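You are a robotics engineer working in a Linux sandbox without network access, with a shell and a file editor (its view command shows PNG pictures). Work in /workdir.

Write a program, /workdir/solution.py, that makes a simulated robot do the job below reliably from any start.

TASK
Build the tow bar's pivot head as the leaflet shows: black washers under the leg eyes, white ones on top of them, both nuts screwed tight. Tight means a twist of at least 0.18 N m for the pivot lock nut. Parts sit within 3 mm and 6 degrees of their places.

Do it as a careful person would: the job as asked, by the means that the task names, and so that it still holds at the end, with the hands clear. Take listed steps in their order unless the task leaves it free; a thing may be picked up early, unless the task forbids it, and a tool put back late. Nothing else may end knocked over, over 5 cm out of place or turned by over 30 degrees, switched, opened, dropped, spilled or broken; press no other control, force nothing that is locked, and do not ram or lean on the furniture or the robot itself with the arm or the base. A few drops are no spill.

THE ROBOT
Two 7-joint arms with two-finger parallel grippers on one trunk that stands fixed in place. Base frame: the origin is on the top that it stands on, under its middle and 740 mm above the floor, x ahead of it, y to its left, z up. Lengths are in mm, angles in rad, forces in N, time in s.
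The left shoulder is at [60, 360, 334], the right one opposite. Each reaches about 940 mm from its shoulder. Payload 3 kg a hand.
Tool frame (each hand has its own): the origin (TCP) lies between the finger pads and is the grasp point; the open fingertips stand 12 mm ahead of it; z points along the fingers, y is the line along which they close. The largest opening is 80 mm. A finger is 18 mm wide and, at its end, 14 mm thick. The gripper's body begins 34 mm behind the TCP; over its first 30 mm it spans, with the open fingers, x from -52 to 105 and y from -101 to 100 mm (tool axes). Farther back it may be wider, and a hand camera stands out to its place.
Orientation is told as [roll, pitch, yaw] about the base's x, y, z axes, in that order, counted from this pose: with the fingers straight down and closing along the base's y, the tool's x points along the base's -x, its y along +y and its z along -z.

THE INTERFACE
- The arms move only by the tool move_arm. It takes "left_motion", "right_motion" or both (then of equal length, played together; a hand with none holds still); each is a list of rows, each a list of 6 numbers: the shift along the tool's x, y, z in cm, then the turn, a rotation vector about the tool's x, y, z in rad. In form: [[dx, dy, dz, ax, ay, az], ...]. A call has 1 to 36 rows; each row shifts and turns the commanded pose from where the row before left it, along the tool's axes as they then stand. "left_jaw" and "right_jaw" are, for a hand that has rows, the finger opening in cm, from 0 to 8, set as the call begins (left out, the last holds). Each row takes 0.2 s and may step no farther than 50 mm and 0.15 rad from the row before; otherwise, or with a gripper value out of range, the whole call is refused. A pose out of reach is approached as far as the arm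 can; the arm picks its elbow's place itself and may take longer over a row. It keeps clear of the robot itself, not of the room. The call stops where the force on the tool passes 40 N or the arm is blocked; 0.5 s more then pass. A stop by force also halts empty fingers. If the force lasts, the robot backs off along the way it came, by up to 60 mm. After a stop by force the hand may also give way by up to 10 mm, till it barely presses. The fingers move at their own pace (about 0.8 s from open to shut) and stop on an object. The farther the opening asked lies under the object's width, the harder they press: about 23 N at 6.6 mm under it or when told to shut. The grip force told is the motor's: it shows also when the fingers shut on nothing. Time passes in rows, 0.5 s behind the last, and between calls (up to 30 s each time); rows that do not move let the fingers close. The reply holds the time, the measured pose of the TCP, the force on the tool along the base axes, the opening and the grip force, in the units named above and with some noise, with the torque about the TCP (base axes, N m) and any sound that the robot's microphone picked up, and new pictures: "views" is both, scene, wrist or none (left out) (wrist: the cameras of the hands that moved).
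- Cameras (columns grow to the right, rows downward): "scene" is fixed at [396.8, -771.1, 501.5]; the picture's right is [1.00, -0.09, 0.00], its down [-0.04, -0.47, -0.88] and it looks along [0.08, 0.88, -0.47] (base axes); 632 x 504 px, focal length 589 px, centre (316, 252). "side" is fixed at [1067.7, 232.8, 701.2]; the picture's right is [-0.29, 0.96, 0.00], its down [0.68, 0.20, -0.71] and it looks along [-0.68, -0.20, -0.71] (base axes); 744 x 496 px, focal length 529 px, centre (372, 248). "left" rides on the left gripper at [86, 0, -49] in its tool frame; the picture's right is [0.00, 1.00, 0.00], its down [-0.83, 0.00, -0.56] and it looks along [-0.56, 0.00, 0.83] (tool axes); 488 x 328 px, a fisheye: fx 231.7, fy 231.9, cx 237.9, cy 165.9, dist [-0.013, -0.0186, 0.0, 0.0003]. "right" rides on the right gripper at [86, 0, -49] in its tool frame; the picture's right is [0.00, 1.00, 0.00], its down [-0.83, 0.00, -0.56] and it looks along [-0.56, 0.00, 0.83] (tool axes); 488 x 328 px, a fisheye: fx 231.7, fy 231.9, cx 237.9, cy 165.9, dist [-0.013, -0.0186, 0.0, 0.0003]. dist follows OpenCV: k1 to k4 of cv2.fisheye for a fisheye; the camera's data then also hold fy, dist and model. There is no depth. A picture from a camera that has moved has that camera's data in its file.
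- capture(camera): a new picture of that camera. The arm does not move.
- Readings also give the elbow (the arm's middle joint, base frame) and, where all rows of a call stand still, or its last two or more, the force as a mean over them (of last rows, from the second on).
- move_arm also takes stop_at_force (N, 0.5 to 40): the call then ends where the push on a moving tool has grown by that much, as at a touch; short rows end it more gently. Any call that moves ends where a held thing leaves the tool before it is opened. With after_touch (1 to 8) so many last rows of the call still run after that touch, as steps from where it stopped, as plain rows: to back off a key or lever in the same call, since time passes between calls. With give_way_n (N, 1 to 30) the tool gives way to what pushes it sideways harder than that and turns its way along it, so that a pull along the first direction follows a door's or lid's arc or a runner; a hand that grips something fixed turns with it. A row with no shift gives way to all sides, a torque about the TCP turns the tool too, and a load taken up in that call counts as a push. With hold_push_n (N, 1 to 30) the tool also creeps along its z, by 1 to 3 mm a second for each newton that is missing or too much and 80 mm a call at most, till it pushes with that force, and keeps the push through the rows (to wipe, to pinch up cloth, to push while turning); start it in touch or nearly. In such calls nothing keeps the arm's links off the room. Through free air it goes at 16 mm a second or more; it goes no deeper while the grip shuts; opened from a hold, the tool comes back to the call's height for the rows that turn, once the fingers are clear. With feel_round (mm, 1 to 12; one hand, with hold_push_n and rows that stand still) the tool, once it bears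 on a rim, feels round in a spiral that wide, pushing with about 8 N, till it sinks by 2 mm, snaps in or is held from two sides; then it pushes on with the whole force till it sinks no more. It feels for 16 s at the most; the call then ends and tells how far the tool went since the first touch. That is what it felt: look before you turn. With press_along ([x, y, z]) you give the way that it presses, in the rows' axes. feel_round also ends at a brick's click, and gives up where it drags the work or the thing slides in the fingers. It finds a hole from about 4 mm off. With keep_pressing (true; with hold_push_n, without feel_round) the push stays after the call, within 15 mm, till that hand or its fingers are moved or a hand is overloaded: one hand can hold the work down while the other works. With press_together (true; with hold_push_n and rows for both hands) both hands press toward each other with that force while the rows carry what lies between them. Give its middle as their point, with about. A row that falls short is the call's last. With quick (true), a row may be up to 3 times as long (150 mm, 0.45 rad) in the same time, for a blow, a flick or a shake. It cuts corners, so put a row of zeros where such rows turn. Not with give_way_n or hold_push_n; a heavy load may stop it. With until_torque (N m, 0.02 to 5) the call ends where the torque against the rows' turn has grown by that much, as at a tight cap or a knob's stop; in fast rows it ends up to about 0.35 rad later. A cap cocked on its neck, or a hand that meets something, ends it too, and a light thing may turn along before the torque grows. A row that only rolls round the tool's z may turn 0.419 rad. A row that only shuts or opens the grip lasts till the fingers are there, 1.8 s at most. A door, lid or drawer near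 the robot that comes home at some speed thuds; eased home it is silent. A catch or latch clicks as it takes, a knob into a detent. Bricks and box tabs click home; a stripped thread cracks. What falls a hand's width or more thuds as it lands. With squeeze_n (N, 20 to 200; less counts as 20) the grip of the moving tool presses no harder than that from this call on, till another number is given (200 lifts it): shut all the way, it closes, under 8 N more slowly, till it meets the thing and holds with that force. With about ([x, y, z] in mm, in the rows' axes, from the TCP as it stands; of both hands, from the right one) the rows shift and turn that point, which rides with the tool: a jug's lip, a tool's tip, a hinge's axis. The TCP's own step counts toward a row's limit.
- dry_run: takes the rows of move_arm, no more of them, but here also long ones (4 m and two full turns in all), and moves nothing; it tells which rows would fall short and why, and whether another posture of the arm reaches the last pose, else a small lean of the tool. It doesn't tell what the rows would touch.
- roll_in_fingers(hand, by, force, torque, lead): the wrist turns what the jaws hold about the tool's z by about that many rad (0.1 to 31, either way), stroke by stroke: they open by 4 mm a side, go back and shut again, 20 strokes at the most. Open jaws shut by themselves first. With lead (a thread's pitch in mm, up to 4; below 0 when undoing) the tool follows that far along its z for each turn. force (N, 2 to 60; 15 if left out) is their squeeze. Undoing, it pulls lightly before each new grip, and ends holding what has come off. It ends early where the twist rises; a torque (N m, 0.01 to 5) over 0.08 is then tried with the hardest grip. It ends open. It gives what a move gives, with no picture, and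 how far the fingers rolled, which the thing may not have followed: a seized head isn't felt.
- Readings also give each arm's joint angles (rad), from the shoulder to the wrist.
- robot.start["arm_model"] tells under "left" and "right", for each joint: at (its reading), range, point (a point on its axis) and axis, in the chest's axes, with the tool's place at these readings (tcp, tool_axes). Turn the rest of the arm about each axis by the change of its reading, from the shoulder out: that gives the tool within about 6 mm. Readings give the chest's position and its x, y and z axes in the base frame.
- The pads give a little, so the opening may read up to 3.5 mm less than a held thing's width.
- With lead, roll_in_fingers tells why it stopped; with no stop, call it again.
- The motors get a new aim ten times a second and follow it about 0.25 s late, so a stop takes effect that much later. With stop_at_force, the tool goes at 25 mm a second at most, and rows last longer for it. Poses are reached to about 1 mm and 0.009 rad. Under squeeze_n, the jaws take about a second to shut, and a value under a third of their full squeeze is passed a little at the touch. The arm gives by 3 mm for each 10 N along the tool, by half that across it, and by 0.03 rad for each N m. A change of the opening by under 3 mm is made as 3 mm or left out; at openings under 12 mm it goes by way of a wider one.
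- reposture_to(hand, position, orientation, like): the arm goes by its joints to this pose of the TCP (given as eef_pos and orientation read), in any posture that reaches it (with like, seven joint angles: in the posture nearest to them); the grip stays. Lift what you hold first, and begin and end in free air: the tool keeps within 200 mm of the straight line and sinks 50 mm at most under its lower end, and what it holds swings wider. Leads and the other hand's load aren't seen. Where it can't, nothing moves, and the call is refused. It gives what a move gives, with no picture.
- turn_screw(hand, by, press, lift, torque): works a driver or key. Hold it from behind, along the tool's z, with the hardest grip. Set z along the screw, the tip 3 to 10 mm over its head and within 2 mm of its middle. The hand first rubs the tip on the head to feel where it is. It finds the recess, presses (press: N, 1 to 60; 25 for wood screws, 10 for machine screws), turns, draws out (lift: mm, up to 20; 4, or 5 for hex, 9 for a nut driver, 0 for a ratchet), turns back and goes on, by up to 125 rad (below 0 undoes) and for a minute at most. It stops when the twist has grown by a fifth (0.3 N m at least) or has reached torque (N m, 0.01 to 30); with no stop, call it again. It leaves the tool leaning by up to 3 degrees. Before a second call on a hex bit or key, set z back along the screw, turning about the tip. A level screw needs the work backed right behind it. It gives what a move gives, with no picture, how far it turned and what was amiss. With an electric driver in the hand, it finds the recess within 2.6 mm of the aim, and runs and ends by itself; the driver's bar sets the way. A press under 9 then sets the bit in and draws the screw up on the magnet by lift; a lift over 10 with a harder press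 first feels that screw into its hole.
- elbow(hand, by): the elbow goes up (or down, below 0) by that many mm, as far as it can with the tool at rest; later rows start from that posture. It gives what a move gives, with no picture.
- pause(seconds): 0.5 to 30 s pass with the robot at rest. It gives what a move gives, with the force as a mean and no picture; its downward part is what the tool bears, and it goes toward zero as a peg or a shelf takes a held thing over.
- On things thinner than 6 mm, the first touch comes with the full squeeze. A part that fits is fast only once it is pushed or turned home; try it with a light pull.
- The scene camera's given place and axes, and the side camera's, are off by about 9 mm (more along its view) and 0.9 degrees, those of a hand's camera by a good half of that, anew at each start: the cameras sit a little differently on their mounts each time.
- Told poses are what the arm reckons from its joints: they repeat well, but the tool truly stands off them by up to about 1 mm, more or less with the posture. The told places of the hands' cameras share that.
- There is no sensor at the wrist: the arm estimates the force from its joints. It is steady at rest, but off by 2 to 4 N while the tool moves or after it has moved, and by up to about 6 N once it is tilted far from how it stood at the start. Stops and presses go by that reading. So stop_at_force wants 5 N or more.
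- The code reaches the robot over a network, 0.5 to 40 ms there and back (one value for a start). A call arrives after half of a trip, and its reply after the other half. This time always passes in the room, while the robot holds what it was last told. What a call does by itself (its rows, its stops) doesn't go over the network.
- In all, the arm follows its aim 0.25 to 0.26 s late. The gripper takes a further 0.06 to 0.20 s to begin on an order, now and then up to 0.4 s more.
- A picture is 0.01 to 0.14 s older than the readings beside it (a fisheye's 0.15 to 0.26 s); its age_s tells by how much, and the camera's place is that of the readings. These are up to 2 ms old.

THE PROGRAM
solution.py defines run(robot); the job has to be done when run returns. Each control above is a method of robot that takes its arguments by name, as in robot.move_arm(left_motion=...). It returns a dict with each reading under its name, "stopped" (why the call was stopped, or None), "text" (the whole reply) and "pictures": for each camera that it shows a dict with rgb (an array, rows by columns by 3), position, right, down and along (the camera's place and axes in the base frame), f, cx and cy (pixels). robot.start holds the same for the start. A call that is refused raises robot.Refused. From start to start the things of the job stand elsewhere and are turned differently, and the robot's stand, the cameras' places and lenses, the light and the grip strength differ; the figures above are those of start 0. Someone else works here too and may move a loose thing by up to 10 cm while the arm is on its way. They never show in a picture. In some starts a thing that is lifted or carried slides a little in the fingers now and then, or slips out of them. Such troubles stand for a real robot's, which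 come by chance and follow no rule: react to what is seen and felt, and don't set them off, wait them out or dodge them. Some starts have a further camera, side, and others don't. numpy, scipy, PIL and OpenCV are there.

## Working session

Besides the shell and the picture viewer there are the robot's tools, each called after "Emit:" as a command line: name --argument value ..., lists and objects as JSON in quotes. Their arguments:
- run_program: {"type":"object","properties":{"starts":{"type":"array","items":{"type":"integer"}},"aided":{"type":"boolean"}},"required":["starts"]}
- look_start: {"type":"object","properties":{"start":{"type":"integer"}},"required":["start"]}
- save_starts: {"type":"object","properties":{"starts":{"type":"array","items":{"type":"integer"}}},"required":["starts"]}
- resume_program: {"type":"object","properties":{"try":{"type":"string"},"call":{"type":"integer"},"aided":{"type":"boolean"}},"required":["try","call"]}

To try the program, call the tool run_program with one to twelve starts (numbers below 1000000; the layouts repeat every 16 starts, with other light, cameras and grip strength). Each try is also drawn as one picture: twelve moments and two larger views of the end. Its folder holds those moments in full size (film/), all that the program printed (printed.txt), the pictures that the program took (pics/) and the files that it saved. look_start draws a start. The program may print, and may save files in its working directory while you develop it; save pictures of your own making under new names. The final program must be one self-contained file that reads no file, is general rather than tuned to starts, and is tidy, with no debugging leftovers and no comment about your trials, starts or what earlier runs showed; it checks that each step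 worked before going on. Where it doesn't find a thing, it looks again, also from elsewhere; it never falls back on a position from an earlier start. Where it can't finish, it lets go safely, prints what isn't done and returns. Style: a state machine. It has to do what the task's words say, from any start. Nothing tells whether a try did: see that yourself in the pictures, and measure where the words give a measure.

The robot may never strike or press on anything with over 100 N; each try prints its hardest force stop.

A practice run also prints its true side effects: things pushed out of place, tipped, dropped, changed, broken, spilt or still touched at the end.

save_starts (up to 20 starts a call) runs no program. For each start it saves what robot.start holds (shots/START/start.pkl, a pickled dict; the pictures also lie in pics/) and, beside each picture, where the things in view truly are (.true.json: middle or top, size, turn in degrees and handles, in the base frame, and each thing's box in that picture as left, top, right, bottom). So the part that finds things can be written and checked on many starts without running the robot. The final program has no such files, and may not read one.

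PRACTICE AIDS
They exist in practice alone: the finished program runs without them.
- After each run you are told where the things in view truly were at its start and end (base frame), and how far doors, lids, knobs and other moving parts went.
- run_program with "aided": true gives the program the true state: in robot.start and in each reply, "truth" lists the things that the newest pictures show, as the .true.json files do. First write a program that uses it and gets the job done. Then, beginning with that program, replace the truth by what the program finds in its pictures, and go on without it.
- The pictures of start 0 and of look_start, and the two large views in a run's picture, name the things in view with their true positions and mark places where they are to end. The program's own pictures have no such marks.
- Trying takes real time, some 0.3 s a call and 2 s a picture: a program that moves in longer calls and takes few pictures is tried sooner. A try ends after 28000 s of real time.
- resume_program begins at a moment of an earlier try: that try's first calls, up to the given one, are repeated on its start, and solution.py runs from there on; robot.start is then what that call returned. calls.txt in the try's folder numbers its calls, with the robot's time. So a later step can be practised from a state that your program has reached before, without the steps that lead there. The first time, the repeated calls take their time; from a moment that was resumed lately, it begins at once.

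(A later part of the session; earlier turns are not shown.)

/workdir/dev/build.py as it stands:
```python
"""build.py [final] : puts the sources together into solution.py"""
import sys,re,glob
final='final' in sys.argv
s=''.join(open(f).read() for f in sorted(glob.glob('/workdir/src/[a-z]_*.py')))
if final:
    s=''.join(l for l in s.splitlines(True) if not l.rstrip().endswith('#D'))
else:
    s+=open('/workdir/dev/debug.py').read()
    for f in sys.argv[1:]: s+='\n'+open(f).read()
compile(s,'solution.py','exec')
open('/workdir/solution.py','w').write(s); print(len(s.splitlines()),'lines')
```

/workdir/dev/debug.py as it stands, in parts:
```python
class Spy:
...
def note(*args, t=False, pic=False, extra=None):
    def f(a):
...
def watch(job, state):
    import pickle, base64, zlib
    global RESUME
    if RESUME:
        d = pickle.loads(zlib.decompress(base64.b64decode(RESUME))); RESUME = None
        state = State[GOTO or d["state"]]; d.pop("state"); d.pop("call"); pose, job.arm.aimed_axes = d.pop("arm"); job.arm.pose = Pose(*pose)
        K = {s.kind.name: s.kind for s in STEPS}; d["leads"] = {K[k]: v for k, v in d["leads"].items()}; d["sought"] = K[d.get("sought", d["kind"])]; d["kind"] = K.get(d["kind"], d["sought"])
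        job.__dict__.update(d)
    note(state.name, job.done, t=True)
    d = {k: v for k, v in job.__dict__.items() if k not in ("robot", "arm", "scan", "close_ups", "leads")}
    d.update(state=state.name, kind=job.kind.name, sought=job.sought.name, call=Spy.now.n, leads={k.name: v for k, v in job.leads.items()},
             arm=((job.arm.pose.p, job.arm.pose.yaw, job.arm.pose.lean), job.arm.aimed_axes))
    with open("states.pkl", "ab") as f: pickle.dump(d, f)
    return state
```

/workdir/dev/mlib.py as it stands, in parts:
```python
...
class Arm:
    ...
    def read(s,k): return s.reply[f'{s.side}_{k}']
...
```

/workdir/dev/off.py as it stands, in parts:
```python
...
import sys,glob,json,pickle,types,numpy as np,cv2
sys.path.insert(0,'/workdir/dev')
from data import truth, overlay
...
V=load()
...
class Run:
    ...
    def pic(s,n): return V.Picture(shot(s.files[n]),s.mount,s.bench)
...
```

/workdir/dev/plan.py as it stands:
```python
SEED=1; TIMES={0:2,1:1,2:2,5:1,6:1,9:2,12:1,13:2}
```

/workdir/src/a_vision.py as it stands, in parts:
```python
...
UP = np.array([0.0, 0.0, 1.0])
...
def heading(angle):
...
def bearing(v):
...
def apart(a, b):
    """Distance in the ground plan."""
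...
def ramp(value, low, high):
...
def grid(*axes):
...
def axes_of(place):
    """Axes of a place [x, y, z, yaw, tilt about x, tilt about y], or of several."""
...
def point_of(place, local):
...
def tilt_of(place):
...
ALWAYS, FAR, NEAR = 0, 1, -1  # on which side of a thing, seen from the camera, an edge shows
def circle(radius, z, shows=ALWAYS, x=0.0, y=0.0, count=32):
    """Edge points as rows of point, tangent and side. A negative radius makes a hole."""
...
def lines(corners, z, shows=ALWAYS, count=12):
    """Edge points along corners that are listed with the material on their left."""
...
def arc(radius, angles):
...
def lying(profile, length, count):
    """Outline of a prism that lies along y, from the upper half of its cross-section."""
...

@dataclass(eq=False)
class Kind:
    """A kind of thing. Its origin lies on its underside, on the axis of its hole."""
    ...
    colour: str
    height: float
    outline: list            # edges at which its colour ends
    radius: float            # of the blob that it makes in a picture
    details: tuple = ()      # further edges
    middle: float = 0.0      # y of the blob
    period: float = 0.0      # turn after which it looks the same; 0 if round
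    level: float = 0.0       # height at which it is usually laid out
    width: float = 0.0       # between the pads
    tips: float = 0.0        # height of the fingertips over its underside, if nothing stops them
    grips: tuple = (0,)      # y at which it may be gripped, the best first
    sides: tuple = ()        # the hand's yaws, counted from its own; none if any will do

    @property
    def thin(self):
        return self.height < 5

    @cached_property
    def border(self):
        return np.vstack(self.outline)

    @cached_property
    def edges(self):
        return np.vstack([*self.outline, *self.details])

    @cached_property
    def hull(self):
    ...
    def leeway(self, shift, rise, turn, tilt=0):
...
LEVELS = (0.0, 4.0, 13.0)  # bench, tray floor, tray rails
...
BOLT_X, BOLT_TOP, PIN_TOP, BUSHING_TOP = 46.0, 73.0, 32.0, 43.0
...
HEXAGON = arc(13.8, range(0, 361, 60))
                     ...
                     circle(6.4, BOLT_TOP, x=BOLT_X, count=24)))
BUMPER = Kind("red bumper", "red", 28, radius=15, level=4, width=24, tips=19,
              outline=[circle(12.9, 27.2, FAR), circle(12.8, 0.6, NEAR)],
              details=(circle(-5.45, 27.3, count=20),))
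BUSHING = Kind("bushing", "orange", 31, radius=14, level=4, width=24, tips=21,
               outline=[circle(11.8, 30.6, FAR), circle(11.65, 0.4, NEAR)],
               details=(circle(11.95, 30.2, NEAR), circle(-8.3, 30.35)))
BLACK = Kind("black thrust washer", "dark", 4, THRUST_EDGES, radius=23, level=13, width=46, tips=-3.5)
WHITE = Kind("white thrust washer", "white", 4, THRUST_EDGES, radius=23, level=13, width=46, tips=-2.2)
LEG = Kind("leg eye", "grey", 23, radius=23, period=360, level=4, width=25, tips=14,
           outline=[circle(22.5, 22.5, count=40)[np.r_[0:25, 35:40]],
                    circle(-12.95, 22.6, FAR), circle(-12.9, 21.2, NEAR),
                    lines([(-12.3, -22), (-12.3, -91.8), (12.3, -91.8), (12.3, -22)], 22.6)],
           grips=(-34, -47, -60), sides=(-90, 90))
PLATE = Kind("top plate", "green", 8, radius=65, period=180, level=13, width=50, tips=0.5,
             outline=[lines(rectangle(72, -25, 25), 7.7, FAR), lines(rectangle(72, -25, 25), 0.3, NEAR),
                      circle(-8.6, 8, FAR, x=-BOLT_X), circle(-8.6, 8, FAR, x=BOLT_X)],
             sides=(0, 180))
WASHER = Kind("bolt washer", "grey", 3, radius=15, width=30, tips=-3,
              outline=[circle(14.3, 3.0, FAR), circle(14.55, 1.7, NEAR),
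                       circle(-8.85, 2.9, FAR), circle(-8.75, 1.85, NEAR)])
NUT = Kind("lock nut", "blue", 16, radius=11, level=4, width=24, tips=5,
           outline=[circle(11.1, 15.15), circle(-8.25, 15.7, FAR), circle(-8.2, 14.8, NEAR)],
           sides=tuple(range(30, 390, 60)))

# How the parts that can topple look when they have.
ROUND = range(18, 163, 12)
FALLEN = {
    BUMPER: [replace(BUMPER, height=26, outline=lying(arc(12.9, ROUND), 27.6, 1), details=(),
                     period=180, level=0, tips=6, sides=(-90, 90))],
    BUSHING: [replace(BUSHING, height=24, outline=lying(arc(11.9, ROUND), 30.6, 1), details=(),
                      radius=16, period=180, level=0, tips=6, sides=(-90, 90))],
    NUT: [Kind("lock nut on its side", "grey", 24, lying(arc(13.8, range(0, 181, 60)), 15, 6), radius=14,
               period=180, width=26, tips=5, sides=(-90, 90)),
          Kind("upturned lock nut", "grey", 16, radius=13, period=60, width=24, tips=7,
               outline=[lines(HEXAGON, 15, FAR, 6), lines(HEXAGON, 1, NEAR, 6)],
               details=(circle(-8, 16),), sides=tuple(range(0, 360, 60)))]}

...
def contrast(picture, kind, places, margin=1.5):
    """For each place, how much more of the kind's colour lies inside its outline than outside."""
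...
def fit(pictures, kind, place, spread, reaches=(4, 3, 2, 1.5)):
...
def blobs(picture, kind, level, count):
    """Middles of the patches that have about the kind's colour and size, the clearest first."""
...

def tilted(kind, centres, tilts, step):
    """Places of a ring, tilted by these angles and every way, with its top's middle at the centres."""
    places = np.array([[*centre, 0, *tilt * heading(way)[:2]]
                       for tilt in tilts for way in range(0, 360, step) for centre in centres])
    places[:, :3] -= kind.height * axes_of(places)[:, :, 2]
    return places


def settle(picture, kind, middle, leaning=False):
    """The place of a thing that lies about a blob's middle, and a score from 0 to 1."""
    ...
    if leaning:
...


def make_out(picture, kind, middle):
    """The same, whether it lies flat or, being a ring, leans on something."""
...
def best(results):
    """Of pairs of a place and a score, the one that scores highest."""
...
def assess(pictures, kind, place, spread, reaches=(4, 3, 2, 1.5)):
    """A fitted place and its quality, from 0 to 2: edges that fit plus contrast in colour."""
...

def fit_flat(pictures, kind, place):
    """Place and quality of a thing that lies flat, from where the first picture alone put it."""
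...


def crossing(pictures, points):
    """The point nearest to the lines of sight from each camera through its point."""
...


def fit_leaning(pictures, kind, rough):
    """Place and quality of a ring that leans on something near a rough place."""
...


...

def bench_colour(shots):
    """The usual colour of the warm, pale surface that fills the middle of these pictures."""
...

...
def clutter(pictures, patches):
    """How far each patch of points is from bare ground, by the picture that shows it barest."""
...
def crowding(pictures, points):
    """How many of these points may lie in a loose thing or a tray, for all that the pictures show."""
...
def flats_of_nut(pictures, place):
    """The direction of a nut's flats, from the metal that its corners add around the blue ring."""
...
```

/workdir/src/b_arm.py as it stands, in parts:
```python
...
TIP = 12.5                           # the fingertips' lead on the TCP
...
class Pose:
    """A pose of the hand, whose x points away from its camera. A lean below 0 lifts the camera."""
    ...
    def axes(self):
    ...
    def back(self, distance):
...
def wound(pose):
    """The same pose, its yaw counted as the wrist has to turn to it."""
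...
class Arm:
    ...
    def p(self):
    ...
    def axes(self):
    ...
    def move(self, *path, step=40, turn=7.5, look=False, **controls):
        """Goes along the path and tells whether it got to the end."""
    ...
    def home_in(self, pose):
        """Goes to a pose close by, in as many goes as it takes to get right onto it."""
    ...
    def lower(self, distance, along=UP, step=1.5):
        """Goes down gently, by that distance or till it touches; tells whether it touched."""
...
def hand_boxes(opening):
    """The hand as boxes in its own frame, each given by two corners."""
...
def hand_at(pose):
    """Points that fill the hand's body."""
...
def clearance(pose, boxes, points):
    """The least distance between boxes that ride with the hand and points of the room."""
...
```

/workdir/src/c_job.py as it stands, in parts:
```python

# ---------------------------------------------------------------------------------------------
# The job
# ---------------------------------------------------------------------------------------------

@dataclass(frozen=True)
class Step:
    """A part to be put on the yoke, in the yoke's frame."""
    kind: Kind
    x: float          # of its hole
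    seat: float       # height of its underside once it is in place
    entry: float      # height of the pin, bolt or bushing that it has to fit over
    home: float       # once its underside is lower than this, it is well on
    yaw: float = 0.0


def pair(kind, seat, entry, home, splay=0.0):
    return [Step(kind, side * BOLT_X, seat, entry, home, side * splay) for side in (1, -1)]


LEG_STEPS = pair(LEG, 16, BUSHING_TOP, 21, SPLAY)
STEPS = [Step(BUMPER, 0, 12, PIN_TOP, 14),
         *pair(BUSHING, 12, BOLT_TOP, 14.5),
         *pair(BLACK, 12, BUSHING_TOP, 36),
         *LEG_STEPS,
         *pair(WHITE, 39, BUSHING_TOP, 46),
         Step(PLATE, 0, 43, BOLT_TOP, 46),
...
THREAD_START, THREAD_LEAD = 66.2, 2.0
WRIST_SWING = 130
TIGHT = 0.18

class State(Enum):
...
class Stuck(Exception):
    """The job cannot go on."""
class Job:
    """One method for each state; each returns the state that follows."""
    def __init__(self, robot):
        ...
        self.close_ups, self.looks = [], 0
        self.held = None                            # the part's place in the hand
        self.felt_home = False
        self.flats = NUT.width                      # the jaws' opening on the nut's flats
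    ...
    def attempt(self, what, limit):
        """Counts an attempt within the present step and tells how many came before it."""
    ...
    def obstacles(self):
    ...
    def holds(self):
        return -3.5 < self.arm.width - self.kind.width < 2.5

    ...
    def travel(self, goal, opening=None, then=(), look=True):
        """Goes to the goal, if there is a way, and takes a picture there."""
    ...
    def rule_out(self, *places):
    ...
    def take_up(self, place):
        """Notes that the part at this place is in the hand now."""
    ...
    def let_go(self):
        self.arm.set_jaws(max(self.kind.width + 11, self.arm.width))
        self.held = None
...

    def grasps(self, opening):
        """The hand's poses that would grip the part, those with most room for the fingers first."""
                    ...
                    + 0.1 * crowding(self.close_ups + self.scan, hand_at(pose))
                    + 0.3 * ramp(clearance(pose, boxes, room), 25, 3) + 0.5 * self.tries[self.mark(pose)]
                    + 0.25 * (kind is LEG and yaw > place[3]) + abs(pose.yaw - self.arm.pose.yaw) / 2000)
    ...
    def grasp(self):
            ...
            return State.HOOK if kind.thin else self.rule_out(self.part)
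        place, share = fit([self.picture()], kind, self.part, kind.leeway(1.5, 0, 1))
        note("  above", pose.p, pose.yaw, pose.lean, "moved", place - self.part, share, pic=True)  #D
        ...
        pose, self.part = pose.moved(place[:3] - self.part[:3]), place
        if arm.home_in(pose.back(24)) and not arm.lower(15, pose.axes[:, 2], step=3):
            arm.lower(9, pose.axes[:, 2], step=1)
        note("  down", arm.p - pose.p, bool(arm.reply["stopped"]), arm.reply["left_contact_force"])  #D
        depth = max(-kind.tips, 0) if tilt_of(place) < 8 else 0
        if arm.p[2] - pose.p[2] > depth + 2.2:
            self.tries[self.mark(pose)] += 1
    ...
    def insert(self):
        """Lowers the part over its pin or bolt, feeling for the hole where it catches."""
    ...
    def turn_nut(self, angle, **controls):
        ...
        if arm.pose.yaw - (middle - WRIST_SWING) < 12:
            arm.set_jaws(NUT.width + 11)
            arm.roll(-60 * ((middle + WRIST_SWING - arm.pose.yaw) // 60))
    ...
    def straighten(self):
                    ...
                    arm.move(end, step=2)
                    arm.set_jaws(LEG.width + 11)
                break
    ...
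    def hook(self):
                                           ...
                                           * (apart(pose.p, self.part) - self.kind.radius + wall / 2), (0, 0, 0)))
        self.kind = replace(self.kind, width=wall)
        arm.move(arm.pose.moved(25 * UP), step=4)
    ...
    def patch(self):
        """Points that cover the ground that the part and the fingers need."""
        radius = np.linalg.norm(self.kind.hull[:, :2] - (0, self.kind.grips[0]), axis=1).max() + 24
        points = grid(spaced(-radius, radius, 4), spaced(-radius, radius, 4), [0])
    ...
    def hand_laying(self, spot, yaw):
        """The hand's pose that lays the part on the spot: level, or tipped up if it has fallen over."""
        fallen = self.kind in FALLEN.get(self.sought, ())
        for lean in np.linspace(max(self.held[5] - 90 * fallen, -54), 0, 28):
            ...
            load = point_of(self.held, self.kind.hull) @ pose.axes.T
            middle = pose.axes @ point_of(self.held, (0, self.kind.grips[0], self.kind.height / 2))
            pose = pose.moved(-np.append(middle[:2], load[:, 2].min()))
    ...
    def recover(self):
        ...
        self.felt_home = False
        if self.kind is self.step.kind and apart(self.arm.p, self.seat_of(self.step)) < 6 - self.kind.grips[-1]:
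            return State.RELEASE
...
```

```bash
cd /workdir && cat > dev/ed.py <<'E'
class F:
    def __init__(s,p): s.p='/workdir/'+p; s.s=open(s.p).read()
    def __enter__(s): return s
    def __exit__(s,t,*a):
        if t is None: open(s.p,'w').write(s.s)
    def sub(s,a,b,many=False):
        assert a in s.s,('missing',a)
        assert many or s.s.count(a)==1,('many',a)
        s.s=s.s.replace(a,b)
    def cut(s,a,b,new):
        i=s.s.index(a); j=s.s.index(b,i); s.s=s.s[:i]+new+s.s[j:]
E
python3 - <<'E'
import sys; sys.path.insert(0,'/workdir/dev')
from ed import F
with F('src/a_vision.py') as f:
    f.sub('''    width: float = 0.0       # between the pads
''','')
    f.cut('''    grips: tuple = (0,)''','''    @cached_property
    def border''','''    grips: tuple = ()        # the ways to take it, the best first

    @property
    def thin(self):
        return self.height < 5

    @property
    def width(self):
        return self.grips[0].width

''')
    f.sub('''@dataclass(eq=False)
class Kind:''','''@dataclass(frozen=True)
class Grip:
    """A way to take a thing."""
    width: float        # between the pads
    side: float = 0.0   # the hand's yaw, counted from the thing's own
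    y: float = 0.0      # where along the thing
    shift: float = 0.0  # of the fingers along their width, to get past a neighbour


def grips(width, sides=range(0, 360, 15), spots=(0,), shifts=(0,)):
    return tuple(Grip(width, side, y, shift) for y, shift, side in product(spots, shifts, sides))


@dataclass(eq=False)
class Kind:''')
    f.sub('level=4, width=24, tips=19,','level=4, tips=19, grips=grips(24),')
    f.sub('level=4, width=24, tips=21,','level=4, tips=21, grips=grips(24),')
    f.sub('radius=23, level=13, width=46, tips=-3.5)','radius=23, level=13, tips=-3.5, grips=grips(46))')
    f.sub('radius=23, level=13, width=46, tips=-2.2)','radius=23, level=13, tips=-2.2, grips=grips(46))')
    f.sub('level=4, width=25, tips=14,','level=4, tips=14,')
    f.sub('grips=(-34, -47, -60), sides=(-90, 90))','grips=grips(25, (-90, 90), (-34, -47, -60)))')
    f.sub('level=13, width=50, tips=0.5,','level=13, tips=0.5,')
    f.sub('sides=(0, 180))','grips=grips(50, (0, 180), shifts=(0, 20, -20)))')
    f.sub('radius=15, width=30, tips=-3,','radius=15, tips=-3, grips=grips(30),')
    f.sub('level=4, width=24, tips=5,','level=4, tips=5,')
    f.sub('sides=tuple(range(30, 390, 60)))','grips=grips(24, range(30, 390, 60)))')
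    f.cut('# How the parts that can topple','\n\n# ------','''# How the parts that can topple look when they have.
ROUND, ASIDE = range(18, 163, 12), (0, 5, -5)
FALLEN = {
    BUMPER: [Kind("fallen red bumper", "red", 26, lying(arc(12.9, ROUND), 27.6, 1), radius=15, period=180,
                  tips=7, grips=grips(24, (-90, 90), shifts=ASIDE) + grips(26, (0, 180), shifts=ASIDE))],
    BUSHING: [Kind("fallen bushing", "orange", 24, lying(arc(11.9, ROUND), 30.6, 1), radius=16, period=180,
                   tips=7, grips=grips(24, (-90, 90), shifts=ASIDE) + grips(31, (0, 180), shifts=ASIDE))],
    NUT: [Kind("fallen lock nut", "grey", 24, lying(arc(13.8, range(0, 181, 60)), 15, 6), radius=14, period=180,
               tips=6, grips=grips(26, (-90, 90)) + grips(16, (0, 180), shifts=ASIDE)),
          Kind("upturned lock nut", "grey", 16, [lines(HEXAGON, 15, FAR, 6), lines(HEXAGON, 1, NEAR, 6)],
               details=(circle(-8, 16),), radius=13, period=60, tips=7, grips=grips(24, range(0, 360, 60)))]}
''')
    f.cut('def tilted(','def settle(','''def tilted(kind, centres, tilts, step, yaw=0.0):
    """Places of a thing, tilted by these angles and every way, with its middle at the centres."""
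    places = np.array([[*centre, yaw, *tilt * heading(way)[:2]]
                       for tilt in tilts for way in range(0, 360, step) for centre in centres])
    places[:, :3] -= kind.height / 2 * axes_of(places)[:, :, 2]
    return places


''')
    f.cut('def fit_flat(','def crossing(','')
    f.cut('def fit_leaning(','def bench_colour','''def centre_of(pictures, kind, rough):
    """The middle of the blob near a rough place, by its directions in these pictures."""
    middles = [min([rough[:3] + 25, *blobs(picture, kind, rough[2], 12)], key=lambda m: apart(m, rough))
               for picture in pictures]
    return crossing(pictures, np.array(middles) + kind.height * UP)


def fit_flat(pictures, kind, place, levels):
    """Place and quality of a thing that lies flat, from where the first picture alone put it."""
    sight = place[:3] + kind.height * UP - pictures[0].p
    guesses = (np.array([*(place[:3] + sight * (level - place[2]) / sight[2]), place[3], 0, 0]) for level in levels)
    return best(assess(pictures, kind, guess, kind.leeway(4, 6, 4), (5, 3, 2, 1.5)) for guess in guesses)


def fit_leaning(pictures, kind, centre, guesses):
    """Place and quality of a thing that leans on something, by its centre or from other guesses."""
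    span = np.arange(-4, 5, 2)
    centres = centre + grid(span, span, 1.5 * span[1:-1])
    places = tilted(kind, centres, (15, 28, 41), 20, guesses[0][3])
    score = sum(contrast(picture, kind, places, 2.0) for picture in pictures).reshape(-1, len(centres))
    places = places.reshape(len(score), -1, 6)[np.arange(len(score)), score.argmax(axis=1)]
    return best(assess(pictures, kind, guess, kind.leeway(3, 3, 4, 8), (5, 4, 3, 2, 1.5))
                for guess in [*guesses, *places[np.argsort(-score.max(axis=1))[:6]]])


def measure(pictures, kind, rough):
    """A thing's place by pictures from two sides, and the quality of the fit."""
    centre = centre_of(pictures, kind, rough)
    place, quality = fit_flat(pictures, kind, rough, (rough[2], centre[2] - kind.height / 2, *LEVELS))
    leaning, merit = fit_leaning(pictures, kind, centre, [place, rough])
    note("  " + kind.name[-9:], place[:4], quality, "leaning", leaning, merit, pic=True)  #D
    level = min(LEVELS, key=lambda z: abs(z - place[2]))
    if merit > quality + (0.1 if kind.thin else 0.2) and tilt_of(leaning) > 5:
        place, quality = leaning, merit
    elif abs(level - place[2]) < 2.5:
        place[2] = level
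        place = fit(pictures, kind, place, kind.leeway(3, 0, 3))[0]
    return place, quality * (-2 < place[2] < BOLT_TOP + 5)


''')
with F('src/c_job.py') as f:
    f.sub('''        self.held = None                            # the part's place in the hand
''','''        self.grip, self.held = None, None           # how it is taken, its place in the hand
''')
    f.sub('self.grip, self.held = None, None  ','self.grip, self.held = Grip(0), None')
    f.sub('-3.5 < self.arm.width - self.kind.width < 2.5','-3.5 < self.arm.width - self.grip.width < 2.5')
    f.sub('max(self.kind.width + 11, self.arm.width)','max(self.grip.width + PLAY, self.arm.width)')
    f.sub('NUT.width + 11','NUT.width + PLAY',True); f.sub('LEG.width + 11','LEG.width + PLAY')
    f.sub('WRIST_SWING = 130','WRIST_SWING = 130\nPLAY = 11.0                   # how much wider than a part the jaws open for it')
    f.cut('    def grasps(','''        place, share = fit([self.picture()], kind, self.part''','''    def grasps(self):
        """Grips and the hand's poses for them, those with most room for the hand first."""
        kind, place, usual = self.kind, self.part, self.kind.grips[0]
        grips, turn, leans = kind.grips, place[3], [0, -30, -45]
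        origin = point_of(place, kind.tips * UP)
        if kind is NUT:
            turn = flats_of_nut(self.close_ups, place)
        elif kind.thin and tilt_of(place) > 8:
            turn, grips = bearing(axes_of(place)[:, 2]), (usual, replace(usual, side=180))
            drop = kind.width / 2 * np.sin(np.radians(tilt_of(place)))
            origin = place[:3] + 6 * heading(turn) - min(4, drop - 1) * UP
        room, ranked = self.obstacles(), []
        for grip, lean in product(grips, [0] if kind.thin else leans + [7, 14] * (kind is not self.sought)):
            yaw, opening = turn + grip.side, grip.width + PLAY
            foot = origin + axes_of(place) @ (0, grip.y, 0) + grip.shift * heading(yaw)
            pose = wound(Pose(foot, yaw, lean)).back(TIP)
            across = np.linspace(grip.width / 2 + 3, opening / 2 + 15, 8)
            prints = grid(np.linspace(-10, 10, 9), np.append(across, -across), [place[2] - foot[2]])
            cost = (clutter(self.close_ups, foot + prints @ Pose(foot, yaw).axes.T)
                    + 0.1 * crowding(self.close_ups + self.scan, hand_at(pose))
                    + 0.3 * ramp(clearance(pose, hand_boxes(opening), room), 25, 3)
                    + abs(grip.y - usual.y) / 90 + 0.1 * bool(grip.shift) + 0.3 * (grip.width != usual.width)
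                    + 0.25 * (kind is LEG and grip.side > 0) + 0.5 * self.tries[self.mark(grip, pose)]
                    - lean / (30 if lean < 0 else 100) + abs(pose.yaw - self.arm.pose.yaw) / 2000)
            ranked.append((cost, grip, pose))
        return [entry[1:] for entry in sorted(ranked, key=lambda entry: entry[0])]

    def mark(self, grip, pose):
        """What tells one way of coming down on the part from the others."""
        return grip.y, *np.round(self.part[:2] / 40), round(pose.yaw / 15) % 12

    def grasp(self):
        """Comes down on the part by touch and grips it."""
        self.attempt(f"grip the {self.sought.name}", 24)
        kind, arm = self.kind, self.arm
        for self.grip, pose in self.grasps():
            if self.travel(pose.back(35), self.grip.width + PLAY, then=[pose.back(max(-kind.tips, 0))]):
                break
        else:
            return State.HOOK if kind.thin else self.rule_out(self.part)
''')
    f.sub('self.tries[self.mark(pose)]','self.tries[self.mark(self.grip, pose)]',True)
    f.sub('''        if arm.home_in(pose.back(24)) and not arm.lower(15, pose.axes[:, 2], step=3):
            arm.lower(9, pose.axes[:, 2], step=1)
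''','''        if arm.home_in(pose.back(28)) and not arm.lower(19, pose.axes[:, 2], step=3):
            arm.lower(9, pose.axes[:, 2], step=1)
''')
    f.sub('''        depth = max(-kind.tips, 0) if tilt_of(place) < 8 else 0
        if arm.p[2] - pose.p[2] > depth + 2.2:''','''        leeway = 6 if not kind.thin and kind is not self.sought else 2.2 + max(-kind.tips, 0) * (tilt_of(place) < 8)
        if arm.p[2] - pose.p[2] > leeway:''')
    f.sub('''        self.take_up(place + np''','''XX''') if False else None
    f.sub("self.kind = replace(self.kind, width=wall)","self.grip = Grip(wall)")
    f.sub("(0, self.kind.grips[0]), axis=1)","(0, self.kind.grips[0].y), axis=1)")
    f.sub("(0, self.kind.grips[0], self.kind.height / 2)","(0, self.kind.grips[0].y, self.kind.height / 2)")
    f.sub("fallen = self.kind in FALLEN.get(self.sought, ())","fallen = self.kind is not self.sought and self.grip.width == self.kind.width")
    f.sub("< 6 - self.kind.grips[-1]","< 6 + np.hypot(self.grip.y, self.grip.shift)")
with F('dev/debug.py') as f:
    f.sub('job.__dict__.update(d)','d["grip"] = Grip(*d.get("grip", (d["kind"].width,))); job.__dict__.update(d)')
    f.sub('d.update(state=state.name,','d.update(grip=tuple(job.grip.__dict__.values()), state=state.name,')
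with F('dev/drops.py') as f:
    f.s+='''
_give_up, _survey = Job.give_up, Job.survey
def give_up(self):
    if self.held is None and self.done < len(STEPS) - 1 and self.yoke is not None:
        note("  SKIPPED", self.faults[-1]); print("SKIPPED", self.done, self.faults[-1])
        self.arm.move(self.arm.pose.at(200))
        self.done += 1; self.tries.clear(); self.faults.clear(); self.leg = None
        return State.CHOOSE
    return _give_up(self)
def survey(self):
    if self.tries["find the next part"] >= 2: raise Stuck("not found")
    return _survey(self)
_choose = Job.choose
def choose(self):
    if self.done in SKIP: self.done += 1; return State.CHOOSE
    return _choose(self)
Job.survey, Job.choose, SKIP = survey, choose, ()
def run(robot):
    job = Job(Spy(robot)); state = State.PREPARE
    while state:
        state = watch(job, state)
        try: state = give_up(job) if state is State.GIVE_UP else getattr(job, state.name.lower())()
        except Stuck as e: job.faults.append(str(e)); state = State.GIVE_UP
'''
E
grep -n "kind.width\|\.sides\|grips\[" src/c_job.py | cut -c1-150
echo "SEED=1; TIMES={0:2,1:1,2:2,3:1,4:1,5:1,6:1,7:1,8:1,9:2,10:1,11:1,12:1,13:2}" > dev/plan.py; python3 dev/build.py dev/drops.py dev/plan.py
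cat > dev/e12.py <<'E'
import sys,time; sys.path.insert(0,'dev')
from off import *
for run,kind,ns,at in (('031_start34',V.BUMPER,(34,36,38,50,52,54,56,58,60,62),(462,-36,26)),('031_start36',V.BUMPER,(28,30,32,44,46),(227,-101,9)),('031_start38',V.BUSHING,(60,62,65,67,69),(312,-122,4))):
    R=Run(run)
    for n in ns:
        P=[R.pic(n-1),R.pic(n)]; out=[]; t=time.time()
        for k in (kind,*V.FALLEN[kind]):
            rough,sc=V.best(V.make_out(P[0],k,m) for m in V.blobs(P[0],k,4,12) if V.apart(m,at)<35)
            if rough is None: continue
            pl,q=V.measure(P,k,rough); out.append(f"{pl.round().astype(int)} {q:.2f}")
        print(run[-2:],n,*out,round(time.time()-t,1))
E
python3 dev/e12.py; python3 dev/pv.py tmp/a.png 3 0.8 031_start34:34,62 031_start36:46,47 031_start38:62,69
```

```text
364:        kind, place, usual = self.kind, self.part, self.kind.grips[0]
371:            drop = kind.width / 2 * np.sin(np.radians(tilt_of(place)))
660:        radius = np.linalg.norm(self.kind.hull[:, :2] - (0, self.kind.grips[0].y), axis=1).max() + 24
680:        fallen = self.kind is not self.sought and self.grip.width == self.kind.width
684:            middle = pose.axes @ point_of(self.held, (0, self.kind.grips[0].y, self.kind.height / 2))
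1692 lines
34 34 [460 -36  26   0  -1  21] 1.45 [465 -37  24  17   0   0] 0.63 0.6
34 36 [469 -47   7   0   0   0] 0.62 [463 -43  13  27   0   0] 0.63 0.6
34 38 [455 -34  19   0   3  22] 1.17 [457 -33  10 177   0   0] 0.52 0.6
34 50 [460 -36  26   0   0  21] 1.54 [460 -32  13   5   0   0] 0.63 0.6
34 52 [469 -49   4   0   0   0] 0.63 [465 -43  16  26   0   0] 0.70 0.6
34 54 [452 -29  13   0  12  19] 1.01 [454 -32   4   3   0   0] 0.55 0.6
34 56 [460 -36  26   0   0  21] 1.80 [470 -25  29 153  26 -38] 0.88 0.6
34 58 [460 -36  27   0  -1  20] 1.81 [467 -50  14  41 -28 -23] 0.83 0.6
34 60 [460 -36  26   0   0  21] 1.67 [465 -36  10 162   0   0] 0.56 0.6
34 62 [460 -36  26   0   0  19] 1.49 [462 -42  13  21   0   0] 0.61 0.5
36 28 [235 -95  11   0   7 -34] 1.76 [221 -96  20  58  29  25] 0.90 0.5
36 30 [235 -95  11   0   7 -34] 1.62 [226 -95   7  68   0   0] 0.96 0.5
36 32 [235 -95  11   0   7 -34] 1.88 [225 -91  17  69  41  24] 1.01 0.6
36 44 [224 -97   4   0   0   0] 0.74 [218 -90  14  84  32  45] 1.49 0.6
36 46 [235 -95  12   0   7 -33] 1.54 [229 -96  13 112   0   0] 1.31 0.6
38 60 [ 316 -124   -4    0    0    0] 0.00 [ 316 -123    1   57   -3   -7] 1.28 0.6
38 62 [ 324 -117   -2    0   25  -21] 0.95 [ 313 -122    4   59    0    0] 1.35 0.6
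38 65 [ 317 -125   -5    0    0    0] 0.00 [ 316 -122    2   62    3  -11] 1.12 0.6
38 67 [ 325 -115   -3    0   31  -22] 0.00 [ 315 -121    3   55    5   -9] 1.23 0.6
38 69 [ 312 -119    4    0    0    0] 0.77 [ 316 -123    0   56    0    0] 1.16 0.6
```

View /workdir/tmp/a.png

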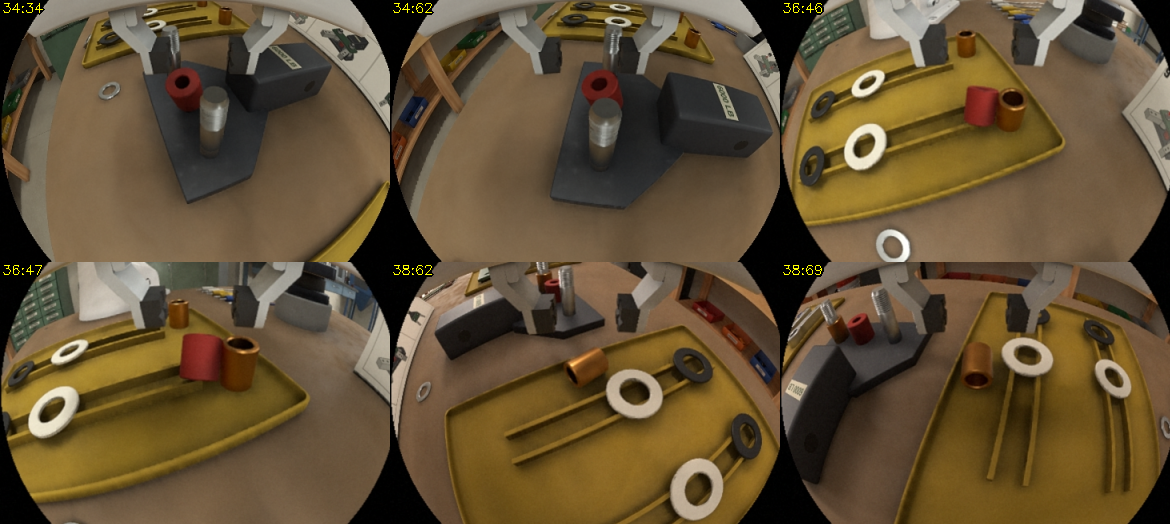

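```bash
cd /workdir && python3 - <<'E'
import sys; sys.path.insert(0,'/workdir/dev')
from ed import F
with F('src/c_job.py') as f:
    f.sub('''                    + 0.25 * (kind is LEG and''','''                    + 1.2 * abs(axes_of(place)[:, 2] @ pose.axes[:, 1])
                    + 0.25 * (kind is LEG and''')
E
python3 dev/build.py dev/drops.py dev/plan.py
```

```text
1693 lines
```

Emit:
run_program --starts '[38,44,33,34,40,36]'

```text
start 38: the program ran to its end; ended at 2649 s after 1963 calls; force stops 0; side effects: none; picture: runs/032_start38/film.png
truly, at the start (base frame, mm): tow bar yoke middle [374.0, 8.0, 37.0], turned 48.0 degrees; pivot bushing middle [134.0, -148.0, 20.0], turned 45.0 degrees; black thrust washer middle [290.0, -283.0, 15.0], turned 45.0 degrees; leg eye middle [614.0, 110.0, 16.0], turned 45.0 degrees; white thrust washer middle [237.0, -230.0, 15.0], turned 45.0 degrees; pivot bolt washer middle [142.0, -276.0, 2.0], turned 73.0 degrees; pivot bushing middle [219.0, -64.0, 20.0], turned 45.0 degrees; black thrust washer middle [354.0, -219.0, 15.0], turned 45.0 degrees; leg eye middle [668.0, 164.0, 16.0], turned 45.0 degrees; white thrust washer middle [301.0, -166.0, 15.0], turned 45.0 degrees; pivot bolt washer middle [231.0, 68.0, 2.0], turned -83.0 degrees; leg bumper middle [177.0, -106.0, 18.0], turned 45.0 degrees; yoke top plate middle [569.0, 251.0, 17.0], turned 45.0 degrees; pivot lock nut middle [749.0, 176.0, 12.0], turned 45.0 degrees; pivot lock nut middle [696.0, 229.0, 12.0], turned 45.0 degrees; pivot leg tray middle [629.0, 191.0, 7.0], turned 45.0 degrees
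truly, at the end (base frame, mm): tow bar yoke middle [374.0, 9.0, 37.0], turned 48.0 degrees; pivot bushing middle [454.0, -3.0, 28.0], turned 156.0 degrees; black thrust washer middle [453.0, -3.0, 14.0], turned 91.0 degrees; leg eye middle [485.0, -17.0, 27.0], turned 66.0 degrees; white thrust washer middle [454.0, -3.0, 41.0], turned 110.0 degrees; pivot bolt washer middle [142.0, -276.0, 2.0], turned 73.0 degrees; pivot bushing middle [392.0, -70.0, 28.0], turned 124.0 degrees; black thrust washer middle [390.0, -121.0, 9.0], turned 49.0 degrees; leg eye middle [531.0, 22.0, 12.0], turned 60.0 degrees; white thrust washer middle [322.0, -116.0, 12.0], turned 177.0 degrees; pivot bolt washer middle [375.0, 23.0, 52.0], turned -27.0 degrees; leg bumper middle [393.0, -33.0, 25.0], turned 97.0 degrees; yoke top plate middle [422.0, -37.0, 47.0], turned 47.0 degrees; pivot lock nut middle [454.0, -2.0, 59.0], turned -114.0 degrees; pivot lock nut middle [404.0, -49.0, 59.0], turned -114.0 degrees; pivot washer tray middle [254.0, -184.0, 7.0], turned 45.0 degrees
SKIPPED 0 not found
SKIPPED 4 could not get at the black thrust washer
SKIPPED 6 not found
SKIPPED 8 could not grip the white thrust washer
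SKIPPED 10 not found
SKIPPED 11 not found
Stopped: not found. Not done: lock nut

start 44: the program ran to its end; ended at 1620 s after 1102 calls; force stops 0; side effects: none; picture: runs/032_start44/film.png
truly, at the start (base frame, mm): tow bar yoke middle [396.0, -1.0, 37.0], turned 61.0 degrees; pivot bushing middle [134.0, -148.0, 20.0], turned 45.0 degrees; black thrust washer middle [290.0, -283.0, 15.0], turned 45.0 degrees; leg eye middle [614.0, 110.0, 16.0], turned 45.0 degrees; white thrust washer middle [237.0, -230.0, 15.0], turned 45.0 degrees; pivot bolt washer middle [195.0, -379.0, 2.0], turned -44.0 degrees; pivot bushing middle [219.0, -64.0, 20.0], turned 45.0 degrees; black thrust washer middle [354.0, -219.0, 15.0], turned 45.0 degrees; leg eye middle [668.0, 164.0, 16.0], turned 45.0 degrees; white thrust washer middle [301.0, -166.0, 15.0], turned 45.0 degrees; pivot bolt washer middle [209.0, 39.0, 2.0], turned -80.0 degrees; leg bumper middle [177.0, -106.0, 18.0], turned 45.0 degrees; yoke top plate middle [569.0, 251.0, 17.0], turned 45.0 degrees; pivot lock nut middle [749.0, 176.0, 12.0], turned 45.0 degrees; pivot lock nut middle [696.0, 229.0, 12.0], turned 45.0 degrees; pivot leg tray middle [629.0, 191.0, 7.0], turned 45.0 degrees
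truly, at the end (base frame, mm): tow bar yoke middle [396.0, -21.0, 37.0], turned 45.0 degrees; pivot bushing middle [475.0, -36.0, 28.0], turned 156.0 degrees; black thrust washer middle [410.0, -100.0, 14.0], turned -110.0 degrees; leg eye middle [506.0, -50.0, 26.0], turned 65.0 degrees; white thrust washer middle [477.0, -36.0, 43.0], turned -171.0 degrees; pivot bolt washer middle [195.0, -379.0, 2.0], turned -44.0 degrees; pivot bushing middle [397.0, 0.0, 63.0], turned 58.0 degrees; black thrust washer middle [475.0, -36.0, 14.0], turned 17.0 degrees; leg eye middle [474.0, 156.0, 24.0], turned -135.0 degrees; white thrust washer middle [405.0, -67.0, 36.0], turned -115.0 degrees; pivot bolt washer middle [209.0, 39.0, 2.0], turned -80.0 degrees; leg bumper middle [415.0, -57.0, 24.0], turned 92.0 degrees; yoke top plate middle [390.0, -76.0, 40.0], turned 40.0 degrees; pivot lock nut middle [748.0, 176.0, 12.0], turned 45.0 degrees; pivot lock nut middle [695.0, 229.0, 12.0], turned 45.0 degrees; pivot washer tray middle [254.0, -185.0, 7.0], turned 45.0 degrees
SKIPPED 0 not found
SKIPPED 2 not found
SKIPPED 6 not found
SKIPPED 8 not found
Stopped: could not find the yoke again. Not done: top plate, bolt washer, bolt washer, lock nut, lock nut

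start 33: the program ran to its end; ended at 470 s after 305 calls; force stops 0; side effects: none; picture: runs/032_start33/film.png
truly, at the start (base frame, mm): tow bar yoke middle [392.0, 6.0, 37.0], turned 42.0 degrees; pivot bushing middle [113.0, -125.0, 20.0], turned 42.0 degrees; black thrust washer middle [263.0, -266.0, 15.0], turned 42.0 degrees; leg eye middle [614.0, 110.0, 16.0], turned 45.0 degrees; white thrust washer middle [212.0, -211.0, 15.0], turned 42.0 degrees; pivot bolt washer middle [90.0, -173.0, 10.0], turned -5.0 degrees; pivot bushing middle [202.0, -44.0, 20.0], turned 42.0 degrees; black thrust washer middle [329.0, -205.0, 15.0], turned 42.0 degrees; leg eye middle [668.0, 164.0, 16.0], turned 45.0 degrees; white thrust washer middle [279.0, -150.0, 15.0], turned 42.0 degrees; pivot bolt washer middle [492.0, -138.0, 2.0], turned -130.0 degrees; leg bumper middle [158.0, -84.0, 18.0], turned 42.0 degrees; yoke top plate middle [569.0, 251.0, 17.0], turned 45.0 degrees; pivot lock nut middle [749.0, 176.0, 12.0], turned 45.0 degrees; pivot lock nut middle [696.0, 229.0, 12.0], turned 45.0 degrees; brown bullet plug middle [546.0, 443.0, 7.0], turned -135.0 degrees
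truly, at the end (base frame, mm): tow bar yoke middle [392.0, 6.0, 37.0], turned 42.0 degrees; pivot bushing middle [114.0, -125.0, 20.0], turned 42.0 degrees; black thrust washer middle [263.0, -266.0, 15.0], turned 42.0 degrees; leg eye middle [614.0, 110.0, 16.0], turned 45.0 degrees; white thrust washer middle [212.0, -211.0, 15.0], turned 42.0 degrees; pivot bolt washer middle [90.0, -173.0, 10.0], turned -5.0 degrees; pivot bushing middle [202.0, -44.0, 20.0], turned 42.0 degrees; black thrust washer middle [329.0, -205.0, 15.0], turned 42.0 degrees; leg eye middle [668.0, 164.0, 16.0], turned 45.0 degrees; white thrust washer middle [279.0, -150.0, 15.0], turned 42.0 degrees; pivot bolt washer middle [492.0, -138.0, 2.0], turned -130.0 degrees; leg bumper middle [412.0, 128.0, 13.0], turned -4.0 degrees; yoke top plate middle [569.0, 251.0, 17.0], turned 45.0 degrees; pivot lock nut middle [749.0, 176.0, 12.0], turned 45.0 degrees; pivot lock nut middle [696.0, 229.0, 12.0], turned 45.0 degrees; pivot head leaflet middle [182.0, 224.0, 133.0], turned 47.0 degrees
Stopped: could not lay the fallen red bumper down. Not done: red bumper, bushing, bushing, black thrust washer, black thrust washer, leg eye, leg eye, white thrust washer, white thrust washer, top plate, bolt washer, bolt washer, lock nut, lock nut

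start 34: the program ran to its end; ended at 219 s after 149 calls; force stops 0; side effects: none; picture: runs/032_start34/film.png
truly, at the start (base frame, mm): tow bar yoke middle [411.0, 9.0, 37.0], turned 47.0 degrees; pivot bushing middle [149.0, -166.0, 20.0], turned 45.0 degrees; black thrust washer middle [305.0, -300.0, 15.0], turned 45.0 degrees; leg eye middle [614.0, 110.0, 16.0], turned 45.0 degrees; white thrust washer middle [252.0, -247.0, 15.0], turned 45.0 degrees; pivot bolt washer middle [380.0, -301.0, 10.0], turned -160.0 degrees; pivot bushing middle [234.0, -81.0, 20.0], turned 45.0 degrees; black thrust washer middle [369.0, -236.0, 15.0], turned 45.0 degrees; leg eye middle [668.0, 164.0, 16.0], turned 45.0 degrees; white thrust washer middle [316.0, -183.0, 15.0], turned 45.0 degrees; pivot bolt washer middle [465.0, -145.0, 2.0], turned -162.0 degrees; leg bumper middle [192.0, -123.0, 18.0], turned 45.0 degrees; yoke top plate middle [569.0, 251.0, 17.0], turned 45.0 degrees; pivot lock nut middle [749.0, 176.0, 12.0], turned 45.0 degrees; pivot lock nut middle [696.0, 229.0, 12.0], turned 45.0 degrees; pivot leg tray middle [629.0, 191.0, 7.0], turned 45.0 degrees
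truly, at the end (base frame, mm): tow bar yoke middle [411.0, 9.0, 37.0], turned 47.0 degrees; pivot bushing middle [150.0, -166.0, 20.0], turned 45.0 degrees; black thrust washer middle [305.0, -300.0, 15.0], turned 45.0 degrees; leg eye middle [614.0, 110.0, 16.0], turned 45.0 degrees; white thrust washer middle [252.0, -247.0, 15.0], turned 45.0 degrees; pivot bolt washer middle [380.0, -302.0, 10.0], turned -161.0 degrees; pivot bushing middle [235.0, -81.0, 20.0], turned 45.0 degrees; black thrust washer middle [369.0, -236.0, 15.0], turned 45.0 degrees; leg eye middle [668.0, 164.0, 16.0], turned 45.0 degrees; white thrust washer middle [316.0, -183.0, 15.0], turned 45.0 degrees; pivot bolt washer middle [465.0, -145.0, 2.0], turned -162.0 degrees; leg bumper middle [590.0, -122.0, 13.0], turned 84.0 degrees; yoke top plate middle [569.0, 251.0, 17.0], turned 45.0 degrees; pivot lock nut middle [749.0, 176.0, 12.0], turned 45.0 degrees; pivot lock nut middle [696.0, 229.0, 12.0], turned 45.0 degrees; pivot leg tray middle [629.0, 191.0, 7.0], turned 45.0 degrees
Stopped: found no bare spot for the fallen red bumper. Not done: red bumper, bushing, bushing, black thrust washer, black thrust washer, leg eye, leg eye, white thrust washer, white thrust washer, top plate, bolt washer, bolt washer, lock nut, lock nut

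start 40: the program ran to its end; ended at 1806 s after 1217 calls; force stops 1, the hardest at 40 N; side effects: none; picture: runs/032_start40/film.png
truly, at the start (base frame, mm): tow bar yoke middle [389.0, 14.0, 37.0], turned 48.0 degrees; pivot bushing middle [135.0, -142.0, 20.0], turned 45.0 degrees; black thrust washer middle [290.0, -278.0, 15.0], turned 45.0 degrees; leg eye middle [614.0, 110.0, 16.0], turned 45.0 degrees; white thrust washer middle [237.0, -224.0, 15.0], turned 45.0 degrees; pivot bolt washer middle [47.0, -156.0, 2.0], turned -36.0 degrees; pivot bushing middle [221.0, -58.0, 20.0], turned 45.0 degrees; black thrust washer middle [354.0, -214.0, 15.0], turned 45.0 degrees; leg eye middle [668.0, 164.0, 16.0], turned 45.0 degrees; white thrust washer middle [301.0, -161.0, 15.0], turned 45.0 degrees; pivot bolt washer middle [235.0, 86.0, 2.0], turned 166.0 degrees; leg bumper middle [178.0, -100.0, 18.0], turned 45.0 degrees; yoke top plate middle [569.0, 251.0, 17.0], turned 45.0 degrees; pivot lock nut middle [749.0, 176.0, 12.0], turned 45.0 degrees; pivot lock nut middle [696.0, 229.0, 12.0], turned 45.0 degrees; pivot leg tray middle [629.0, 191.0, 7.0], turned 45.0 degrees
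truly, at the end (base frame, mm): tow bar yoke middle [388.0, 17.0, 37.0], turned 51.0 degrees; pivot bushing middle [469.0, 10.0, 28.0], turned 6.0 degrees; black thrust washer middle [407.0, -57.0, 14.0], turned -24.0 degrees; leg eye middle [429.0, -91.0, 24.0], turned 34.0 degrees; white thrust washer middle [471.0, 7.0, 44.0], turned -10.0 degrees; pivot bolt washer middle [469.0, 10.0, 66.0], turned -91.0 degrees; pivot bushing middle [436.0, -2.0, 28.0], turned -89.0 degrees; black thrust washer middle [468.0, 11.0, 14.0], turned -30.0 degrees; leg eye middle [500.0, -4.0, 26.0], turned 66.0 degrees; white thrust washer middle [413.0, -64.0, 44.0], turned -171.0 degrees; pivot bolt washer middle [456.0, -80.0, 2.0], turned -131.0 degrees; leg bumper middle [439.0, -26.0, 26.0], turned -151.0 degrees; yoke top plate middle [447.0, 43.0, 40.0], turned 72.0 degrees; pivot lock nut middle [749.0, 176.0, 12.0], turned 45.0 degrees; pivot lock nut middle [696.0, 229.0, 12.0], turned 45.0 degrees; pivot leg tray middle [629.0, 191.0, 7.0], turned 45.0 degrees
SKIPPED 2 not found
SKIPPED 9 not found
Stopped: could not fit the bolt washer. Not done: bolt washer, bolt washer, lock nut, lock nut

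start 36: the program ran to its end; ended at 400 s after 272 calls; force stops 0; side effects: none; picture: runs/032_start36/film.png
truly, at the start (base frame, mm): tow bar yoke middle [406.0, 15.0, 37.0], turned 45.0 degrees; pivot bushing middle [137.0, -159.0, 20.0], turned 46.0 degrees; black thrust washer middle [295.0, -290.0, 15.0], turned 46.0 degrees; leg eye middle [614.0, 110.0, 16.0], turned 45.0 degrees; white thrust washer middle [241.0, -238.0, 15.0], turned 46.0 degrees; pivot bolt washer middle [587.0, -78.0, 2.0], turned -159.0 degrees; pivot bushing middle [220.0, -73.0, 20.0], turned 46.0 degrees; black thrust washer middle [357.0, -225.0, 15.0], turned 46.0 degrees; leg eye middle [668.0, 164.0, 16.0], turned 45.0 degrees; white thrust washer middle [303.0, -173.0, 15.0], turned 46.0 degrees; pivot bolt washer middle [360.0, -107.0, 2.0], turned 167.0 degrees; leg bumper middle [178.0, -116.0, 18.0], turned 46.0 degrees; yoke top plate middle [569.0, 251.0, 17.0], turned 45.0 degrees; pivot lock nut middle [749.0, 176.0, 12.0], turned 45.0 degrees; pivot lock nut middle [696.0, 229.0, 12.0], turned 45.0 degrees; pivot leg tray middle [629.0, 191.0, 7.0], turned 45.0 degrees
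truly, at the end (base frame, mm): tow bar yoke middle [406.0, 15.0, 37.0], turned 45.0 degrees; pivot bushing middle [486.0, -1.0, 28.0], turned 16.0 degrees; black thrust washer middle [295.0, -290.0, 15.0], turned 46.0 degrees; leg eye middle [614.0, 110.0, 16.0], turned 45.0 degrees; white thrust washer middle [241.0, -238.0, 15.0], turned 46.0 degrees; pivot bolt washer middle [587.0, -78.0, 2.0], turned -159.0 degrees; pivot bushing middle [580.0, -124.0, 12.0], turned 84.0 degrees; black thrust washer middle [357.0, -225.0, 15.0], turned 46.0 degrees; leg eye middle [668.0, 164.0, 16.0], turned 45.0 degrees; white thrust washer middle [303.0, -173.0, 15.0], turned 46.0 degrees; pivot bolt washer middle [360.0, -107.0, 2.0], turned 167.0 degrees; leg bumper middle [453.0, -33.0, 26.0], turned -133.0 degrees; yoke top plate middle [569.0, 251.0, 17.0], turned 45.0 degrees; pivot lock nut middle [749.0, 176.0, 12.0], turned 45.0 degrees; pivot lock nut middle [696.0, 229.0, 12.0], turned 45.0 degrees; pivot leg tray middle [629.0, 191.0, 7.0], turned 45.0 degrees
Stopped: found no bare spot for the fallen bushing. Not done: bushing, black thrust washer, black thrust washer, leg eye, leg eye, white thrust washer, white thrust washer, top plate, bolt washer, bolt washer, lock nut, lock nut
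```

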